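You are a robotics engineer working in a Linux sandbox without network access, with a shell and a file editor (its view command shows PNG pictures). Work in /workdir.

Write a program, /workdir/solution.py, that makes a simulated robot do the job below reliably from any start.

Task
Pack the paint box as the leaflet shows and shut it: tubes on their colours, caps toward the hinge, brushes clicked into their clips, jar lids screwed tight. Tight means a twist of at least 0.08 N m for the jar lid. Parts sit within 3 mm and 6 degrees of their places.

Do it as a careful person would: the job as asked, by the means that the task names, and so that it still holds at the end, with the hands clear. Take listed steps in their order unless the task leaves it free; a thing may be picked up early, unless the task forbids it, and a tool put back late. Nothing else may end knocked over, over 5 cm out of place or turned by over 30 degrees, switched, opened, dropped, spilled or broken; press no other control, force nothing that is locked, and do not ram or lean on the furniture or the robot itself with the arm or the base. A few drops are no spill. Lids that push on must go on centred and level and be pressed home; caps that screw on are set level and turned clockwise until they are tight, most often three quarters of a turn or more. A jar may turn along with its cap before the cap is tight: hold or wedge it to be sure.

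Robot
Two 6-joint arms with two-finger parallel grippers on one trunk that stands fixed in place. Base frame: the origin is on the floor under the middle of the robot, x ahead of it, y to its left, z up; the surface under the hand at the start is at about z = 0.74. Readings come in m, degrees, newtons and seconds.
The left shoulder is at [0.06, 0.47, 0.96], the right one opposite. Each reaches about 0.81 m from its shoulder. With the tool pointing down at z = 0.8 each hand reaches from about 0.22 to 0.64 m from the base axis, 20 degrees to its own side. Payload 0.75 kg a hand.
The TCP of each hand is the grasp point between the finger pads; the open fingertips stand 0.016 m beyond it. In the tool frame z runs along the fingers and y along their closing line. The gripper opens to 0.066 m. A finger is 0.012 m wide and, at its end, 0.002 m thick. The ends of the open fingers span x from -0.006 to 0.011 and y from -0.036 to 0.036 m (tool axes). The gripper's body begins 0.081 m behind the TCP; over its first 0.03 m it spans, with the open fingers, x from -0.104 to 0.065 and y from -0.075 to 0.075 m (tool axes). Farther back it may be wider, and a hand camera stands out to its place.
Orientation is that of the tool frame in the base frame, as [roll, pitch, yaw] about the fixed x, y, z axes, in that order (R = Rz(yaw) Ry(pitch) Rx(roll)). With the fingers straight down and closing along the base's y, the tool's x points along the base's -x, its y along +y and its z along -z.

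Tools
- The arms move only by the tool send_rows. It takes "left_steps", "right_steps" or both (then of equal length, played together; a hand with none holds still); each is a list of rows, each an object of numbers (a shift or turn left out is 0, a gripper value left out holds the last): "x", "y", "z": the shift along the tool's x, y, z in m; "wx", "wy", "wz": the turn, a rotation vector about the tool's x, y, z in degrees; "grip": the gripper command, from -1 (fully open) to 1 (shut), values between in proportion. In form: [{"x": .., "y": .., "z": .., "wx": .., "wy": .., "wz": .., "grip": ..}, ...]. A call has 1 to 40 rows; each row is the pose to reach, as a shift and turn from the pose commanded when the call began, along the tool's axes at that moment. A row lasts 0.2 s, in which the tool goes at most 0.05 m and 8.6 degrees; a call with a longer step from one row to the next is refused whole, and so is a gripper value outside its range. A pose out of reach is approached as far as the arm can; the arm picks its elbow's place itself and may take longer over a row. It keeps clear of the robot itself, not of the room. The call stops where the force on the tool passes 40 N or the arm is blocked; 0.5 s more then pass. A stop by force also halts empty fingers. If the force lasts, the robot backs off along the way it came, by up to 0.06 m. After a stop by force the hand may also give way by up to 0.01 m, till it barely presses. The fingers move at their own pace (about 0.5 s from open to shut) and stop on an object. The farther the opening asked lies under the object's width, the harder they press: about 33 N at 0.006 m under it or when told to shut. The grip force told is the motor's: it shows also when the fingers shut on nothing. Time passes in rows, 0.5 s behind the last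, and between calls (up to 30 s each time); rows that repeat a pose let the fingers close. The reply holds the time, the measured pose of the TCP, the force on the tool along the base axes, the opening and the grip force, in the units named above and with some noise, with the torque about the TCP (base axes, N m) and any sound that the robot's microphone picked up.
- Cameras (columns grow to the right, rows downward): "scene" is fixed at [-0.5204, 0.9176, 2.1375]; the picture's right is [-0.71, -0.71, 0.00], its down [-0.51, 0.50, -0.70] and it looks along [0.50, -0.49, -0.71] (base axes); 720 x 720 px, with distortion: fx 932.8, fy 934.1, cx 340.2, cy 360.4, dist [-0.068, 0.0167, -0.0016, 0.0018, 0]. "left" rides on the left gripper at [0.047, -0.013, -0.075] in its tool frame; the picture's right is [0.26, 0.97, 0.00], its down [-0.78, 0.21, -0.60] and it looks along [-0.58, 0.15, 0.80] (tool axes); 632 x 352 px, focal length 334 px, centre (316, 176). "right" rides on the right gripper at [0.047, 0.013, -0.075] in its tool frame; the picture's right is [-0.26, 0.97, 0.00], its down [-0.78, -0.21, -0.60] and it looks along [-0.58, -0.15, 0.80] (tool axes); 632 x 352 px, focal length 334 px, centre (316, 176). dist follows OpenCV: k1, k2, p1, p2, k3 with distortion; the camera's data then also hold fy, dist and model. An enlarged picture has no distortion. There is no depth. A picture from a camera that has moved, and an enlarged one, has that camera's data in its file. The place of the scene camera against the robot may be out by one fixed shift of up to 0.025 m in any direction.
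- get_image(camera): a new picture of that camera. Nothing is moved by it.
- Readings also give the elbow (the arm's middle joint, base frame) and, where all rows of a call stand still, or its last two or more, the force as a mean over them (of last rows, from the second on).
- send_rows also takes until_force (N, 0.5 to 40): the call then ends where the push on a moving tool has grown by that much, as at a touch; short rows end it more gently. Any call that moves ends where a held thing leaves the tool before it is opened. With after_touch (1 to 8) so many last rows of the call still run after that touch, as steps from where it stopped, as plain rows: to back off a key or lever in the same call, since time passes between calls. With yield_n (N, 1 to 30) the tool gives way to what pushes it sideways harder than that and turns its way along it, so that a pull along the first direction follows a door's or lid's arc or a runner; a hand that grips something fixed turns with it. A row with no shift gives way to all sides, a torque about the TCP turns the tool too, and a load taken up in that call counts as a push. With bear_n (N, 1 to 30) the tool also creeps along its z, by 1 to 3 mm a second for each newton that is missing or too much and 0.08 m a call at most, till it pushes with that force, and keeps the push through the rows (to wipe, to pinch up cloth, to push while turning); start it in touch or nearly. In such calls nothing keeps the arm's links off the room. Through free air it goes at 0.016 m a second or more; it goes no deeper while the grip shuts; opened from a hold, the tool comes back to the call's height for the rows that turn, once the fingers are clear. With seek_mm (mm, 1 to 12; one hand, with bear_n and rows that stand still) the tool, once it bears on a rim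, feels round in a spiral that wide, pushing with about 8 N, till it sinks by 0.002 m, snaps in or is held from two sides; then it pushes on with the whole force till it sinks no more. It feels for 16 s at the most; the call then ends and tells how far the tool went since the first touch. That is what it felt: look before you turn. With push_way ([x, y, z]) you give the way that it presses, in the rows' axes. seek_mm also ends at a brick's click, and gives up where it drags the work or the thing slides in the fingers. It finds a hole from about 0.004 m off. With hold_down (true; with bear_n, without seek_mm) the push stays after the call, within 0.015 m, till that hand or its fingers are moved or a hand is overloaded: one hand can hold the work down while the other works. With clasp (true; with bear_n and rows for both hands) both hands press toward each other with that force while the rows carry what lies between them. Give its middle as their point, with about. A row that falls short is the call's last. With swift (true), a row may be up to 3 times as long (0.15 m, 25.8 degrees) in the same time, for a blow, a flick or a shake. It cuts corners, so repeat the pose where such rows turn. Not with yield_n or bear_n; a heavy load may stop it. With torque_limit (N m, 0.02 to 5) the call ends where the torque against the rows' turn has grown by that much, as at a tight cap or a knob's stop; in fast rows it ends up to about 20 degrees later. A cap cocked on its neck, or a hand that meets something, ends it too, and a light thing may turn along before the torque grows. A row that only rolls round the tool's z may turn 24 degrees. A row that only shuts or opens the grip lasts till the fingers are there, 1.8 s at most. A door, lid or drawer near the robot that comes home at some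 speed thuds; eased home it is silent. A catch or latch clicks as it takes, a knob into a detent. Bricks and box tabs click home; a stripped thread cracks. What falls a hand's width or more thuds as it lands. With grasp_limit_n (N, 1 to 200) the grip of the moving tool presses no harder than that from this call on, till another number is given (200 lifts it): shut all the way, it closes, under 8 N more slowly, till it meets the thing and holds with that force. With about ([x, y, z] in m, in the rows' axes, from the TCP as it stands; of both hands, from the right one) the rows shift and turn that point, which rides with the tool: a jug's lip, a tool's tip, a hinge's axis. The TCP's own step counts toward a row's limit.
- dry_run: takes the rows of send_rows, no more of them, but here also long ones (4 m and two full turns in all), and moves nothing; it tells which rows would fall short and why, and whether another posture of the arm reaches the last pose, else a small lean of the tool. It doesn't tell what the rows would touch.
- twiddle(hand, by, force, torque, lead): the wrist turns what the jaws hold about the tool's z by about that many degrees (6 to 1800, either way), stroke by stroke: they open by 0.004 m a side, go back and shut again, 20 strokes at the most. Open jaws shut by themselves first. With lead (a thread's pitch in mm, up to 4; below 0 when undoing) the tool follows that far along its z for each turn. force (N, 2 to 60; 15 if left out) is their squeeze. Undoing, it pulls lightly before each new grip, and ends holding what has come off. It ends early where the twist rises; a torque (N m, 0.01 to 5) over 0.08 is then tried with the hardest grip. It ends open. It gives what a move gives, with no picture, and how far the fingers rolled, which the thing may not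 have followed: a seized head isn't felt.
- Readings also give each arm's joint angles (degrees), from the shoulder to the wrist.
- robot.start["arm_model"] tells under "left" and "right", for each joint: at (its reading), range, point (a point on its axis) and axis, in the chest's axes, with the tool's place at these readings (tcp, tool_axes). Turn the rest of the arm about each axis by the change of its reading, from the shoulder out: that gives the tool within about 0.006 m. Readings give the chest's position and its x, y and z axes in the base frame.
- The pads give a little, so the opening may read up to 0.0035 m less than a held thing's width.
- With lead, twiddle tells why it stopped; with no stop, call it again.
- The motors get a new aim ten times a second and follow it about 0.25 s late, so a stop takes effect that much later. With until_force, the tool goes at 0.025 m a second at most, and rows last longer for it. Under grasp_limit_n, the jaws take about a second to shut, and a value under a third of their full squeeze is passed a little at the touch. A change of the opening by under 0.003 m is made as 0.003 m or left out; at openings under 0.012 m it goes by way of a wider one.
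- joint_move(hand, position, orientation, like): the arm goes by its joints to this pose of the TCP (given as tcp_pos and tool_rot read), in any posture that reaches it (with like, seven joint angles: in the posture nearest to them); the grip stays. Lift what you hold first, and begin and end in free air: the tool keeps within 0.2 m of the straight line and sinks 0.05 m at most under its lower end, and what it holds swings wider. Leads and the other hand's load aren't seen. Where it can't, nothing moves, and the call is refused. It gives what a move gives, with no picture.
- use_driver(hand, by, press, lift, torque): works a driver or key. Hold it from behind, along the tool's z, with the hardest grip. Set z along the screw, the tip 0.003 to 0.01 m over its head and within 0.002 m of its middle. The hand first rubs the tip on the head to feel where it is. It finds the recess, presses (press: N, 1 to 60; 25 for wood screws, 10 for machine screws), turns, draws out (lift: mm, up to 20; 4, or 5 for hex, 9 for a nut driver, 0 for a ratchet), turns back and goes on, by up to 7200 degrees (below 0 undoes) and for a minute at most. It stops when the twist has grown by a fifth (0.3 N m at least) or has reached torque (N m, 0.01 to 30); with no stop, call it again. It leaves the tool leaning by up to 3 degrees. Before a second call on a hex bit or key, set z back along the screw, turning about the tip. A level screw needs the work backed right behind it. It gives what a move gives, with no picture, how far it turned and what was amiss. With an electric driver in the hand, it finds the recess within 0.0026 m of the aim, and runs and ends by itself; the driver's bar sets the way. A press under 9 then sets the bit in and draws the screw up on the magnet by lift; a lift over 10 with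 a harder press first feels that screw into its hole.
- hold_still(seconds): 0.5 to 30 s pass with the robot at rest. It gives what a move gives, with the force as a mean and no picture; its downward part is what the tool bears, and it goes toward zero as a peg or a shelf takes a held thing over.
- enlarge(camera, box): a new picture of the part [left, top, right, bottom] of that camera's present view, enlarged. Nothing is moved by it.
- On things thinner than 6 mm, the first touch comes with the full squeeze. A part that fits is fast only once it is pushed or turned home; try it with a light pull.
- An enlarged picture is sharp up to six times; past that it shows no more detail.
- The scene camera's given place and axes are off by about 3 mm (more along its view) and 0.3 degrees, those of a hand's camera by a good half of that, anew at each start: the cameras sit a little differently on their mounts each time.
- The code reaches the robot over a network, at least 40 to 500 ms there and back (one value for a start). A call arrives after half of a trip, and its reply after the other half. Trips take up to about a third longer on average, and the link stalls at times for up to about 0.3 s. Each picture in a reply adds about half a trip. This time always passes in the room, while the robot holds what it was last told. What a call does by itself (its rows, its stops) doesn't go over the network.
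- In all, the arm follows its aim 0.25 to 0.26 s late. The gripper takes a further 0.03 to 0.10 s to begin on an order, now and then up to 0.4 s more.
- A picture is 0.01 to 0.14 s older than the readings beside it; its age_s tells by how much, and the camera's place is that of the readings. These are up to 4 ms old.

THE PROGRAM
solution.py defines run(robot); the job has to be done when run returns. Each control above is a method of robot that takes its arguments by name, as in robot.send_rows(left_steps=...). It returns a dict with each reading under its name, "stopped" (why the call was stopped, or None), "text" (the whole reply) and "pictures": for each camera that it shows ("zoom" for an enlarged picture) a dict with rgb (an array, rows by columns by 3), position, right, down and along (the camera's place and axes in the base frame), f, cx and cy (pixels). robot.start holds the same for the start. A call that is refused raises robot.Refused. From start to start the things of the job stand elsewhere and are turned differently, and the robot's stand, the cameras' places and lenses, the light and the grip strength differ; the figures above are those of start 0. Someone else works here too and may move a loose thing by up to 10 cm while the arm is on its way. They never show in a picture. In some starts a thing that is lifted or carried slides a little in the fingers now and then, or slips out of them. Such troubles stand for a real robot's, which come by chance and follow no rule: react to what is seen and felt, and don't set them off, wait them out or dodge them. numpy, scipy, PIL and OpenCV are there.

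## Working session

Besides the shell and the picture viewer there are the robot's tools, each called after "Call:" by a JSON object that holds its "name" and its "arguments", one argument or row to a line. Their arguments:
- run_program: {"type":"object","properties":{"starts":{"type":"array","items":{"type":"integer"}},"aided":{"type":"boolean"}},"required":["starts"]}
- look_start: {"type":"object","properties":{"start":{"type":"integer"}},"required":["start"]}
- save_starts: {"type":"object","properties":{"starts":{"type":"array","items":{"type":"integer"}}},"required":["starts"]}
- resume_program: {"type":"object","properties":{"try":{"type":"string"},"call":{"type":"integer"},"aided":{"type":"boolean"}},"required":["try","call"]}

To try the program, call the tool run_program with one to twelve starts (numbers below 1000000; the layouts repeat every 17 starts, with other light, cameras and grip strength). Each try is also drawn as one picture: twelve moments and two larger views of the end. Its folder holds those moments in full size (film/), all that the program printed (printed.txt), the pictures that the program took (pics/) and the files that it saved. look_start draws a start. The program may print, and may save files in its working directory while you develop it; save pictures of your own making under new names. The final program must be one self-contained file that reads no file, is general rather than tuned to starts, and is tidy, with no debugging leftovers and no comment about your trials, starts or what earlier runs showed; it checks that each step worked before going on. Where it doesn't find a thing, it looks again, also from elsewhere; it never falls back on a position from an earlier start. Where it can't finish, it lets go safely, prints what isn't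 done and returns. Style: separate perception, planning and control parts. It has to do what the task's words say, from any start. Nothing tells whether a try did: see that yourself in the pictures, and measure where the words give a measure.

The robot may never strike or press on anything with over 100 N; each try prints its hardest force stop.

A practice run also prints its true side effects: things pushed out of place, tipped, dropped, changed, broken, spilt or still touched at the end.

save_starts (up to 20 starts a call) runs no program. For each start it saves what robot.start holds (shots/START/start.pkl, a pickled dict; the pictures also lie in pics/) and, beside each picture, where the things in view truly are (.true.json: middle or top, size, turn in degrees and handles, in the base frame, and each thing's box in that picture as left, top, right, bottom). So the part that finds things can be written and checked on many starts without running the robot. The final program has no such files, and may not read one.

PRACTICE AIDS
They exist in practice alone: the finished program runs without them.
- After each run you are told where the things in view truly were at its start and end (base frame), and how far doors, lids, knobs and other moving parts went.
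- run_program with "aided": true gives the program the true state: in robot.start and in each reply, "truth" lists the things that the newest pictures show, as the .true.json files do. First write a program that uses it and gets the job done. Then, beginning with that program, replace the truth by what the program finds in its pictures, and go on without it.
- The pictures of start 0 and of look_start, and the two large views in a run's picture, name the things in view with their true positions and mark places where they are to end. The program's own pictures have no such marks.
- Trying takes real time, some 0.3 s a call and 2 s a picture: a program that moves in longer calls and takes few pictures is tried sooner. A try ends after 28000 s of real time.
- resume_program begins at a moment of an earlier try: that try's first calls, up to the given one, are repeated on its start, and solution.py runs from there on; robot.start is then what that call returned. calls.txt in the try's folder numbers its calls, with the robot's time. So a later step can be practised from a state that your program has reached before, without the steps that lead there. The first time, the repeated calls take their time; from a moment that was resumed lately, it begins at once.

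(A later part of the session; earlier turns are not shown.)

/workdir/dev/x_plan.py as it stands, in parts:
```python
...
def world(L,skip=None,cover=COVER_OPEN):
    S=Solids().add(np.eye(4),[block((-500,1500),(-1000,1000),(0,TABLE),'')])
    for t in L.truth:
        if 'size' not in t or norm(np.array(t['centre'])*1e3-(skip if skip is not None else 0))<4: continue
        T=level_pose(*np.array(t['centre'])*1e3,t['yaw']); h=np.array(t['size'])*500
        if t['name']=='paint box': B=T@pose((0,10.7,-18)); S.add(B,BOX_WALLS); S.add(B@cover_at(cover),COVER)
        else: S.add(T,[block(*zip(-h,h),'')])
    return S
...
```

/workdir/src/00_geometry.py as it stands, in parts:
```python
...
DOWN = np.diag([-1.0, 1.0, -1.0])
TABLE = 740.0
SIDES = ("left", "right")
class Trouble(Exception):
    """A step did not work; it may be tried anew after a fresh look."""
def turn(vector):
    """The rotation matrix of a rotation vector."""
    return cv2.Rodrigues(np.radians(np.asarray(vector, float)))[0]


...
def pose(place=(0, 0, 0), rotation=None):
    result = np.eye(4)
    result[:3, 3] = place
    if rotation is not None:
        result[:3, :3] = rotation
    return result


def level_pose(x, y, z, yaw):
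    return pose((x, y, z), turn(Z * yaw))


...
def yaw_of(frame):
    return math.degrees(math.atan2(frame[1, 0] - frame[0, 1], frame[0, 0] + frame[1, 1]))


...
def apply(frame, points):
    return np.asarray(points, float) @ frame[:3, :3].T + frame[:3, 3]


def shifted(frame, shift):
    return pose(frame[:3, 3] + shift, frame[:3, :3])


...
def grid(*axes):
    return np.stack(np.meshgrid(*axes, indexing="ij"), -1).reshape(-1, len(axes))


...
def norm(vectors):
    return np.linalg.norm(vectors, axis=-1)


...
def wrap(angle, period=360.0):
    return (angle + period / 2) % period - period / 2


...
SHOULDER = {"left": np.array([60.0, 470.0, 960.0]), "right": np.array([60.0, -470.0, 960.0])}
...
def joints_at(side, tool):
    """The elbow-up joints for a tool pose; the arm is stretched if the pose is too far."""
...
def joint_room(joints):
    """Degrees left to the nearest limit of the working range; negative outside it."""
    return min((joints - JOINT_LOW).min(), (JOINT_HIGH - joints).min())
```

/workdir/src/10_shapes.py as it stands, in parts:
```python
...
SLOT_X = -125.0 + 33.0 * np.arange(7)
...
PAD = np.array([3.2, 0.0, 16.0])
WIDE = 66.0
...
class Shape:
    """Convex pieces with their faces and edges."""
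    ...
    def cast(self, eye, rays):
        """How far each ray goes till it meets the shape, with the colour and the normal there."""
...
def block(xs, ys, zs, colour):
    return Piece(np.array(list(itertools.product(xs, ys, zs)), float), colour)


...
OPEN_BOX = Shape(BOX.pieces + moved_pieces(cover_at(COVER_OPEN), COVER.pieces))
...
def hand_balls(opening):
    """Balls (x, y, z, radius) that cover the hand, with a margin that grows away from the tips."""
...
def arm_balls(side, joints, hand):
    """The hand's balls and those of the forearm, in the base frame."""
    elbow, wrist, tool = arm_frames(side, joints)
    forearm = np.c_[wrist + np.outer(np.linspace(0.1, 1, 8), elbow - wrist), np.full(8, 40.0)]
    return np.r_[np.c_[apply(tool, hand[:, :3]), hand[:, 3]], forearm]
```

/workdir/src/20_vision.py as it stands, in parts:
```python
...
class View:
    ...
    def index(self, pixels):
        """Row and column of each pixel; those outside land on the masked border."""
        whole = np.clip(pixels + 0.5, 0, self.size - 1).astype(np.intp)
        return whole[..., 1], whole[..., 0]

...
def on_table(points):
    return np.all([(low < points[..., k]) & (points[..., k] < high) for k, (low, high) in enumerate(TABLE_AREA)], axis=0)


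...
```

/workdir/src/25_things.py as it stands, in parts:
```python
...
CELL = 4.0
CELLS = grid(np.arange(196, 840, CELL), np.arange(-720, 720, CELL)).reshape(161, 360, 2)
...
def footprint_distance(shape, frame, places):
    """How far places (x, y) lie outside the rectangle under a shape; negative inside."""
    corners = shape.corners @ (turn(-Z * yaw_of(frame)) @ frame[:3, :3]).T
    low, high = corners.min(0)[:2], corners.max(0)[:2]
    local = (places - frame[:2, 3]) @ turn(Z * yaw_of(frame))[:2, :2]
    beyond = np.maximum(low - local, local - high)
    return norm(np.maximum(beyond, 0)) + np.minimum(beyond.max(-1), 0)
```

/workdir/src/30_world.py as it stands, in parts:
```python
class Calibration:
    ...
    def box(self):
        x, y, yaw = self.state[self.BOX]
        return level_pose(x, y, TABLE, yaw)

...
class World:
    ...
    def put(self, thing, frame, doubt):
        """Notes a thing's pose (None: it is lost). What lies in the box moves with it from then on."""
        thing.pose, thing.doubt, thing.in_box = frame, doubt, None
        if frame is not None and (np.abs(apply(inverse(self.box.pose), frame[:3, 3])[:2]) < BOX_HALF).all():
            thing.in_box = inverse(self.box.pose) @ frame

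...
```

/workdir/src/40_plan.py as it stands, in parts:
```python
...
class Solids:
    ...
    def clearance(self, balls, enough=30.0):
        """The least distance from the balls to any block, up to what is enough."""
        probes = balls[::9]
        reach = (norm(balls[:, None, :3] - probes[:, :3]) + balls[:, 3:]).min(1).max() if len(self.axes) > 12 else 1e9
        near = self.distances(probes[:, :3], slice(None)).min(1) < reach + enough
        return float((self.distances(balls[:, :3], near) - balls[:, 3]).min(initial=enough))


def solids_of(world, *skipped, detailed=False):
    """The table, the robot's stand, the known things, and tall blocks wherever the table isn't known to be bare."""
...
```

```bash
cd /workdir && cat dev/x3.py dev/x4.py | cut -c1-280
```

```text
def where(a,name,goal,msg):
    L=a.link; P=L.find(name,goal[:3,3],a.side); print('  ',msg,rel(goal,P),L.t['tilt'],L.t['foot_top_z']); return P
def run(robot):
    L,A=begin(robot)
    try:
        for s in SIDES: park(A[s])
        a=A['right']; box=lambda:L.find('paint box',cam=None)
        for k,col,roll in((2,'black',14),(1,'blue',8),(0,'red',0)):
            name=col+' paint brush'; P=L.find(name); r=BRUSH_RADIUS[col]; seat=pose((-27,CLIP_Y[k],21+r)); goal=box()@seat
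            G=choose(a,P,goal,[tip((0,0,-2.5),turn(X*roll)@turn(Y*p)@turn(Z*y)@DOWN) for y in(0,180) for p in(0,15,25,35) for roll in(0,8,14,20,26)],14)
            pick(a,name,G,26,200); goal=box()@seat
            T=carry_to(a,name,goal,inverse(G),12)
            for d in(4,0,-6,-12,-18,-24):
                r=a.line(shifted(T,Z*d),step=6,learn=False) if d>=0 else a.rows([shifted(a.aim,-Z*3),shifted(a.aim,-Z*6),shifted(a.aim,-Z*6)]); a.say(f'press {d}',T)
                if 'click' in r['text'] or r['stopped']: break
            where(a,name,goal,'in'); a.follow([a.q+[0,-.1,0,0,0,0]],learn=False); a.grip(18); a.say('open',T); a.line(shifted(T,Z*70)); where(a,name,goal,'end'); print(rel(goal@inverse(seat),box()))
    finally: L.save()
def run(robot):
    L,A=begin(robot)
    try:
        for s in SIDES: park(A[s])
        a=A['right']; box=lambda:L.find('paint box',cam=None)
        name='red paint brush'; P=L.find(name); seat=pose((-27,CLIP_Y[0],24.5)); goal=box()@seat
        G=choose(a,P,goal,[tip((0,0,-2.5),turn(X*roll)@turn(Y*p)@turn(Z*y)@DOWN) for y in(0,180) for p in(0,15,25) for roll in(0,8)],14)
        pick(a,name,G,26,200); T=carry_to(a,name,box()@seat,inverse(G),10)
        for off in(3,2,1,0):
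            U=shifted(T,goal[:3,0]*off); a.line(shifted(U,Z*7)); a.line(U,step=5,learn=False); base=joints_at(a.side,a.aim); f=0
            for g in(4,8,16):
                r=press(a,base,-Z*f,-Z*g); f=g; a.say(f'off {off} press {g}',T)
                if 'snap' in r['text']: break
            where(a,name,box()@seat,'in'); press(a,base,-Z*f,0*Z)
            if 'snap' in r['text']: break
        a.grip(18); a.line(shifted(T,Z*70)); where(a,name,box()@seat,'end')
        for name,seat,offs,zt in(('tack tin',pose((117,55,27)),(2.2,1.4,.7,0),5),('wax jar',pose((117,-67,26)),(2.2,1.4,.7,0),-3),('wax jar',pose((117,-14,26)),(-2.5,),-3)):
            P=L.find(name,np.array([300,-400,750])); goal=box()@seat
            if name=='wax jar':
                k=round(wrap(yaw_of(goal)-yaw_of(P)+40)/90); Q=turn(Z*-90*k); Gs=[tip((0,0,zt),turn(Z*y)@DOWN) for y in(0,180)]
            else: Q=np.eye(3); Gs=[tip((0,0,zt),turn(Y*r)@turn(X*p)@turn(Z*y)@DOWN) for y in(90,-90) for p in(0,8,16) for r in(0,)]
            G=choose(a,P@pose(rotation=Q.T),goal,Gs,40)
            pick(a,name,pose(rotation=Q.T)@G,52,20,P[:3,3]); T=carry_to(a,name,box()@seat,inverse(G),16,90)
            for off in offs:
                U=shifted(T,goal[:3,1]*off); a.line(shifted(U,Z*19)); a.line(shifted(U,Z*14)); a.fine(shifted(U,Z*13),n=4)
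                if len(offs)==1:
                    a.line(shifted(U,Z*11)); r=a.rows([a.aim]*3,bear_n=8,seek_mm=5); a.say('seek',T); a.aim=a.T
                else: a.line(shifted(U,Z*4),step=3,learn=False); a.say(f'off {off} down',T)
                where(a,name,box()@seat,'in')
                if a.T[2,3]-T[2,3]<8: break
            a.line(shifted(a.T,Z*(T[2,3]-a.T[2,3]-1)),learn=False); a.grip(40); a.line(shifted(a.T,Z*70)); where(a,name,box()@seat,'end'); a.sync()
        for y in(-67,-14):
            name='jar lid'; P=L.find(name,np.array([200,-400,750])); seat=pose((117,y,8+36+5)); goal=box()@seat; P=pose(P[:3,3],goal[:3,:3]); G=tip((0,0,-2),turn(Z*0)@DOWN)
            pick(a,name,inverse(L.find(name,P[:3,3],None))@P@G,52,15,P[:3,3]); T=carry_to(a,name,box()@seat,inverse(G),6,1)
            a.line(shifted(T,-Z*10),step=3,learn=False); a.say('lid down',T); where(a,name,goal,'on'); a.say('',T); print(a.q)
            for i in range(2):
                r=L.call('twiddle',hand='right',by=540,force=20,torque=.12,lead=3); a.say('twiddled',T); where(a,name,goal,'tw'); print(a.q)
            a.aim=a.T; a.grip(50); a.line(shifted(a.T,Z*70)); where(a,name,goal,'end'); a.sync()
    finally: L.save()
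```

```bash
cd /workdir && cut -c1-330 runs/018_start12/printed.txt | head -60; grep -h "body" runs/01[67]*/printed.txt | cut -c1-300 | head -5; grep -n "tilt\|yaw\|dry" runs/019_start12/printed.txt | head -3
```

```text
right hand would fall short: row 1 (row 1: the arm would meet the robot's body; short by 0.044 m and 0.0 degrees; no clear posture reaches the last pose from here; it does with the tool turned by [0.0, 30.0, 0.0] degrees about the base axes) ['stopped', 'text', 'right hand would fall short', 'truth', 'pictures']
-100 044b 134b 131b 133b | 038b 04b ok 04b | ok ok ok ok |
-250 034b 096b 094b 096b | 029b 028b ok 028b | ok ok ok ok |
-400 051b 073b 088b 084b | 023b 028b 031b 054b | ok ok 016b ok |
-550 08b 093b 077b 082b | 024b 063b 059b 024b | ok ok 043b ok |
== score 12.0 tilt [ 0.  0. -1.] [-53.35  44.36  79.24   0.    56.4  -55.35]
[0. 0. 0. 0. 0. 0.]
   fine 14 [[-0.2, 0.9, 5.6], [-0.2, 0.7, 0.1], [-0.1, 0.4, 0.2]]
15 down p [ 0.25 -0.22  0.2 ] F [1.0, -2.1, 3.3] T [0.25, 0.14, 0.0] w 0.0501 0.0
16 shut p [ 0.15 -0.42  0.1 ] F [0.9, 0.3, 6.7] T [0.11, 0.11, -0.12] w 0.036 32.8
drag (40, 30, 0) [  5.6 -12.2   0.    0.    0.    0. ] [ 9.  -5.3  2.3  0.4  0.7  1.5] 0
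19  p [-8.8 -5.6 -2.3] F [-11.4, 3.7, 3.2] T [-0.06, 0.01, -0.13] w 0.036 32.4
   again [-4.3 -1.9  0.   0.   0.   1. ] [-3.2  4.6  2.4 -0.6  0.2  0.6]
   again [-4.4  0.1  0.   0.   0.   2. ] [-5.   3.9  2.1 -0.5 -0.3 -0.1]
drag (40, 60, -30) [-3.  -7.6  0.   0.   0.  15. ] [ 0.5  0.2  2.3  0.2  0.3 -2.1] 0
25  p [-0.3  0.4 -2.3] F [8.1, -9.7, -6.5] T [0.36, 0.06, 0.57] w 0.0384 33.8
   again [-5.4 -6.7  0.   0.   0.  13. ] [ 0.4  2.7  2.   0.1  0.1 -0.6]
   again [-5.9 -7.   0.   0.   0.  11. ] [ 0.6  4.   1.3 -0.2  0.2  0.3]
drag (40, 60, -75) [-13.7 -10.6   0.    0.    0.   29. ] [ 4.1  6.2 -1.   0.2  0.1 -3.5] 0
31  p [4.81 5.69 1.  ] F [4.4, -0.7, -5.2] T [0.09, -0.23, 0.79] w 0.0441 32.5
   again [-9.9 -7.9  0.   0.   0.  23. ] [ 2.8  4.7 -1.2 -0.1 -0.1 -0.2]
   again [-6.  -3.5  0.   0.   0.  20. ] [-0.   0.4 -1.7 -0.3 -0.1  0.3]
drag (40, 60, -10) [ 10.8  -1.4   0.    0.    0.  -27. ] [ 2.4 -1.   0.4 -0.3  0.2  5. ] 0
37  p [-2.48 -0.64 -0.4 ] F [-5.1, 4.2, 3.0] T [0.36, 0.09, -1.09] w 0.045 33.0
   again [ 10.8   0.1   0.    0.    0.  -22. ] [ 1.5 -2.3  0.5 -0.1  0.  -0.1]
   again [ 10.8   0.1   0.    0.    0.  -22. ] [ 1.3 -2.5  0.4 -0.1  0.  -0.6]
drag (-20, 0, 0) [-0.9 10.   0.   0.   0.  -4. ] [-1.8  3.4  2.8 -0.5  0.1  1.1] 0
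43  p [ 1.7  3.5 -2.8] F [-4.6, 8.8, 1.0] T [-0.12, -0.21, -0.37] w 0.0372 33.2
   again [-0.9  9.   0.   0.   0.  -4. ] [-1.   2.4  2.5 -0.4  0.1  0.9]
   again [ 2.6  5.9  0.   0.   0.  -2. ] [ 2.8 -1.6  2.1  0.   0.3 -0.6]
left at [ 2.5  4.9  0.   0.   0.  -2. ]
[array([-12.,  32.,  75., -47.,  70.,  73.]), array([ -30.,   20.,  142., -101.,   39., -115.])]
[array([ -12.,   32.,   75.,  -47.,   70., -107.]), array([ -30.,   20.,  142., -101.,   39.,   65.])]
55 ang 105 now [] p [ 0.91  0.77 -1.67] F [14.6, -1.4, 0.5] T [0.03, 0.17, -0.21] w 0.0594 0.0
57 ang 105 now [] p [-0.19  1.81 -0.03] F [1.8, 1.2, 3.5] T [0.04, 0.22, -0.24] w 0.0594 0.0
59 ang 105 now [] p [-0.39  1.41 -0.33] F [-12.0, 2.5, -0.9] T [-0.05, -0.22, 0.21] w 0.0354 0.0
61 ang 95 now [] p [ 1.34  3.04 -2.9 ] F [14.2, -1.1, -0.8] T [0.06, 0.19, -0.23] w 0.0357 0.2
63 ang 85 now [] p [ 1.53  2.66 -1.82] F [13.7, -1.6, -1.2] T [0.04, 0.21, -0.15] w 0.0357 0.8
65 ang 75 now [] p [ 1.1   2.06 -1.82] F [11.7, -1.9, -0.9] T [0.0, 0.19, -0.19] w 0.0387 0.5
67 ang 65 now [] p [ 0.44  0.66 -0.79] F [10.8, -2.0, -1.3] T [0.04, 0.19, -0.22] w 0.0438 0.3
69 ang 50 now [] p [ 0.7   0.94 -0.22] F [9.0, -2.3, -2.2] T [0.04, 0.23, -0.22] w 0.0558 0.5
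Traceback (most recent call last):
  File "solution.py", line 418, in run
    for ang,w in((95,36),(85,36),(75,38),(65,44),(50,56),(30,60),(15,62),(7,62)): to(ang,16,w)
                                                                                  ~~^^^^^^^^^^
  File "solution.py", line 416, in to
    T=cover_tool(B,ang,depth,w-2*play)[k]; a.line(T,step=12,grip=w,learn=False); a.say(f'ang {ang} now {lidnow(L)}',T)
                                           ~~~~~~^^^^^^^^^^^^^^^^^^^^^^^^^^^^^^
  File "solution.py", line 284, in line
    assert joint_room(joints_at(s.side,T))>-4,joints_at(s.side,T)
           ^^^^^^^^^^^^^^^^^^^^^^^^^^^^^^^^^^
AssertionError: [ -26.74    4.11  133.15  -68.71   42.67 -175.61]
   ! 203 send_rows ["right hand out of reach, approached as far as the arm can: row 4 (row 4: the arm would meet the robot's body; short by 0.006 m and 0.0 degrees)"]
```

```bash
cd /workdir && cat > src/45_ways.py <<'E'


@dataclass
class Manner:
    """How a kind of part is held: where, how deep and how hard, the play of the open fingers on taking it
    and on letting go, how high over its seat it is lined up, and the turns of the hand that will do."""
    point: tuple
    depth: float
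    force: float
    play: float
    parting: float
    entry: float
    yaws: tuple
    pitches: tuple
    rolls: tuple = (0,)


def both_ways(*angles):
    return (0,) + tuple(s * angle for angle in angles for s in (1, -1))


MANNERS = {
    "tube": Manner((0, 8, 0), 3.0, 8, 17, 5, 14, (90, 270), both_ways(12, 24, 35), both_ways(8, 15, 22)),
    "brush": Manner((0, 0, 0), 2.5, 200, 17, 8, 11, (0, 180), both_ways(15, 25, 34, 42), both_ways(8, 14, 20, 27)),
    "tin": Manner((0, 0, 9.5), 3.0, 20, 16, 5, 14.5, (0, 90, 180, 270), both_ways(8, 16, 25, 35)),
    "jar": Manner((0, 0, 0), 3.0, 20, 18, 6, 14.5, (0, 90, 180, 270), both_ways(8, 16, 25, 35)),
    "lid": Manner((0, 0, 0), 1.5, 15, 18, 10, 7.5, tuple(range(0, 360, 30)), both_ways(12, 24, 35))}
HOVER, BACK = 44.0, 70.0


@dataclass
class Grasp:
    """The tool's pose in a thing's frame, the width between the pads, and what speaks against it."""
    tool: np.ndarray
    width: float
    cost: float


@dataclass
class Way:
    """Which hand takes a thing how, and where it goes: to a pose in the box's frame, or to one on the table."""
    thing: Thing
    side: str
    grasp: Grasp
    goal: np.ndarray


def tool_on(point, depth, yaw, pitch=0, roll=0):
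    """The tool with its fingertips so deep beyond a point."""
    return pose(point, turn(Z * yaw) @ turn(X * roll) @ turn(Y * pitch) @ DOWN) @ pose(Z * depth - PAD)


def backed(tool, distance):
    return tool @ pose(-Z * distance)


def grasps_of(thing):
    manner, grasps = MANNERS[thing.kind], []
    for yaw in manner.yaws:
        across = turn(Z * yaw)[:, 1]
        width = 2 * float(99 - thing.shape.cast(manner.point + 99 * across, -across[None])[0][0])
        for pitch, roll in itertools.product(manner.pitches, manner.rolls):
            cost = (pitch / 20) ** 2 + (roll / 14) ** 2 + 2.0 * (thing.kind == "brush" and yaw == 180)
            grasps.append(Grasp(tool_on(manner.point, manner.depth, yaw, pitch, roll), width, cost))
    return grasps


def strain(side, tools, hand, solids):
    """What speaks against the arm's going through these poses; infinite if it can't."""
    joints = []
    for tool in tools:
        joints.append(joints_at(side, tool))
        if joint_room(joints[-1]) < 0.5 or np.abs(joints[-1] - joints[max(len(joints) - 2, 0)]).max() > 70:
            return math.inf
    room = min(solids.clearance(arm_balls(side, each, hand), 3.0) for each in joints)
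    return math.inf if room < -0.8 else 2.0 * (3 - room) + 0.6 * max(0.0, 10 - min(map(joint_room, joints)))


def taking_strain(side, thing, frame, grasp, solids):
    tool = frame @ grasp.tool
    near_robot = max(0.0, 275 - frame[0, 3]) * (tool[0, 2] + 0.6) / 4
    hand = hand_balls(min(WIDE, grasp.width + MANNERS[thing.kind].play))
    return near_robot + strain(side, (backed(tool, BACK), tool, shifted(tool, Z * 55)), hand, solids)


def putting_strain(side, thing, frame, grasp, solids):
    tool = frame @ grasp.tool
    hand = hand_balls(grasp.width + MANNERS[thing.kind].parting)
    return strain(side, (shifted(tool, Z * HOVER), tool, backed(tool, 55)), hand, solids)


def ways_to_seat(world, thing):
    """The ways to take a thing straight to its seat, the best first."""
    solids, ways = solids_of(world, thing, detailed=True), []
    seats = [thing.seat @ level_pose(0, 0, 0, yaw) for yaw in np.arange(0, 360, max(thing.period, 45))]
    for side, grasp in itertools.product(SIDES, grasps_of(thing)):
        cost = grasp.cost + taking_strain(side, thing, thing.pose, grasp, solids)
        if cost < math.inf:
            more, seat = min(((putting_strain(side, thing, world.box.pose @ seat, grasp, solids), seat)
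                              for seat in seats), key=first_of)
            ways.append((cost + more, Way(thing, side, grasp, seat)))
    return [way for cost, way in sorted(ways, key=first_of) if cost < math.inf]


def free_spots(world, thing, side, box_poses):
    """Places on bare table within easy reach of a hand and clear of the box at all these poses, the best first."""
    room = ndimage.distance_transform_edt(on_table(CELLS) & ~world.clutter())[::5, ::5].ravel() * CELL
    spots = CELLS[::5, ::5].reshape(-1, 2)
    for shape, frame in [(other.shape, other.pose) for other in world.known(thing)] + [(OPEN_BOX, b) for b in box_poses]:
        room = np.minimum(room, footprint_distance(shape, frame, spots))
    room -= thing.shape.radius
    reach = norm(spots - SHOULDER[side][:2])
    cost = np.abs(reach - 400) + 0.4 * norm(spots - thing.pose[:2, 3]) + 5 * np.maximum(50 - room, 0)
    return [spots[k] for k in np.argsort(cost) if room[k] > 14 and spots[k, 0] > 290 and 280 < reach[k] < 640]


def ways_aside(world, thing, box_poses, takings=None):
    """Ways to a free spot from where the thing can go to its seat once the box is at the last of these poses."""
    solids, later = solids_of(world, thing, detailed=True), world.with_box_at(box_poses[-1])
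    twin = later.parts[world.parts.index(thing)]
    if takings is None:
        takings = [(grasp.cost + taking_strain(side, thing, thing.pose, grasp, solids), side, grasp)
                   for side, grasp in itertools.product(SIDES, grasps_of(thing))]
    verdicts = {}
    for _, side, grasp in sorted((entry for entry in takings if entry[0] < math.inf), key=first_of)[:10]:
        spots = free_spots(world, thing, side, box_poses)
        goals = (level_pose(*spot, TABLE + thing.height, yaw) for spot in spots[:3] + spots[3:90:6] for yaw in range(0, 360, 45))
        for goal in (goal for goal in goals if putting_strain(side, thing, goal, grasp, solids) < 4):
            key = (*goal[:2, 3], round(yaw_of(goal)) % min(thing.period, 180))
            if key not in verdicts and len(verdicts) < 16:
                later.put(twin, goal, 1)
                verdicts[key] = bool(ways_to_seat(later, twin))
            if verdicts.get(key):
                yield Way(thing, side, grasp, goal)
                break


# The box is worked on where both hands reach all over it, with its hinge away from the robot.
HANDY_X, HANDY_Y, HANDY_YAW = (355.0, 370.0), (0.0, 20.0, 40.0, 60.0, 80.0, 100.0), -90.0
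SWEPT = Shape([block((-148, 148), (-132, 138), (0, 1), "wood")])


def is_handy(box):
    return (HANDY_X[0] - 14 < box[0, 3] < HANDY_X[-1] + 12 and HANDY_Y[0] - 20 < box[1, 3] < HANDY_Y[-1] + 10
            and abs(wrap(yaw_of(box) - HANDY_YAW)) < 6)


def box_path(corners):
    """Poses of the box, a small step apart, through (x, y, yaw) corners."""
    path = [corners[0]]
    for start, end in itertools.pairwise(np.array(corners)):
        count = math.ceil(max(norm((end - start)[:2]) / 35, abs(end[2] - start[2]) / 18))
        path += list(np.linspace(start, end, count + 1)[1:])
    return [level_pose(x, y, TABLE, yaw) for x, y, yaw in path]


def box_paths(world):
    """Paths that bring the box to hand and touch nothing but parts, each with its cost and the parts in its way."""
    start = (*world.box.pose[:2, 3], yaw_of(world.box.pose))
    short = wrap(HANDY_YAW - start[2])
    fixed = np.concatenate([apply(thing.pose, grid(*(np.linspace(-half, half, 7) for half in thing.shape.half[:2]), (0,)))
                            for thing in [world.rest] + world.brushes if thing.pose is not None and thing.in_box is None]
                           + [np.full((1, 3), 1e4)])[:, :2]
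    clutter = world.clutter()
    tall = np.r_[CELLS[clutter & ~ndimage.binary_erosion(clutter)][::3], grid((165,), np.arange(-400, 400, 20))]
    loose = [part for part in world.known(world.rest, *world.brushes) if part.in_box is None]
    probes = np.array([apply(part.pose, part.shape.half * np.c_[grid((-1, 1), (-1, 0, 1)), np.zeros(6)])[:, :2]
                       for part in loose]).reshape(-1, 6, 2)
    known = {}

    def room(frame):
        key = frame.round(3).tobytes()
        if key not in known:
            known[key] = np.r_[min(footprint_distance(SWEPT, frame, fixed).min(), footprint_distance(OPEN_BOX, frame, tall).min()),
                               footprint_distance(SWEPT, frame, probes).min(1)]
        return known[key]

    options = []
    pivots = [start[:2]] + list(itertools.product(range(390, 540, 35), range(-60, 190, 40)))
    for (x, y), angle in itertools.product(itertools.product(HANDY_X, HANDY_Y), {short, short - math.copysign(360, short)}):
        end = (x, y, start[2] + angle)
        ways = [[start, end]] * (abs(angle) < 100)
        ways += [[start, (*pivot, start[2]), (*pivot, end[2]), end] for pivot in pivots if abs(angle) < 230]
        for corners in ways:
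            path = box_path(corners)
            rooms = np.array([room(frame) for frame in path])
            wanted = np.minimum(20, rooms[0, 0] - 3 + 4 * np.arange(len(path)))
            if (rooms[:, 0] >= wanted).all():
                in_way = [part for part, left in zip(loose, rooms[1:, 1:].min(0) - np.minimum(rooms[0, 1:] - 2, 18)) if left < 0]
                cost = len(path) + 3 * len(in_way) + abs(y - 35) / 15 + max(0, 40 - rooms[1:, 0].min()) / 5
                options.append((cost, path, in_way))
    return sorted(options, key=first_of)


def box_grasps():
    """Holds on the box: across the two dividers of a slot, or on a wall."""
    spots = [((x, y, 14), 3.5, 90, 36, abs(x - 7) / 50 + abs(y + 16) / 50) for x in SLOT_X[1:6] for y in (-16, -65)]
    spots += [((x, y, 29), 5, 90, 8, 5) for x, y in ((-144, 0), (-144, -70), (-144, 60), (144, -20), (144, -75), (144, 50))]
    spots += [((x, -106.5, 29), 3, 0, 8, 5) for x in (-90, 0, 90)]
    return [Grasp(tool_on(point, depth, yaw + flip, pitch), width, cost + (pitch / 20) ** 2)
            for point, depth, yaw, width, cost in spots for flip in (0, 180) for pitch in both_ways(15, 30, 42)]


def plan_drag(world):
    """How to move the box next: the hand, its hold, the path, how many of its poses that hold is good for,
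    and the parts that lie in the way."""
    worlds, holds = {}, list(itertools.product(SIDES, box_grasps()))

    def solids_at(frame):
        key = frame.round(3).tobytes()
        if key not in worlds:
            worlds[key] = solids_of(world.with_box_at(frame), *world.with_box_at(frame).parts[:0], detailed=True)
        return worlds[key]

    best = (math.inf, None)
    for cost, path, in_way in box_paths(world)[:40:2]:
        if cost > best[0]:
            break
        for side, grasp in holds:
            hand, count = hand_balls(grasp.width + 14), 0
            tools = [frame @ grasp.tool for frame in path]
            if strain(side, (backed(tools[0], BACK), tools[0]), hand, solids_at(path[0])) < math.inf:
                while count + 1 < len(path) and holds_on(side, tools[count], tools[count + 1], hand, solids_at(path[count + 1])):
                    count += 1
            left = len(path) - 1 - count
            total = cost + grasp.cost + 6 * (left > 0) + 0.8 * left
            if count >= min(2, len(path) - 1) and total < best[0]:
                best = (total, (side, grasp, path, count, in_way))
    if best[1] is None:
        raise Trouble("there is no way to bring the box to hand")
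    return best[1]
E
echo
```

```text
(no output)
```

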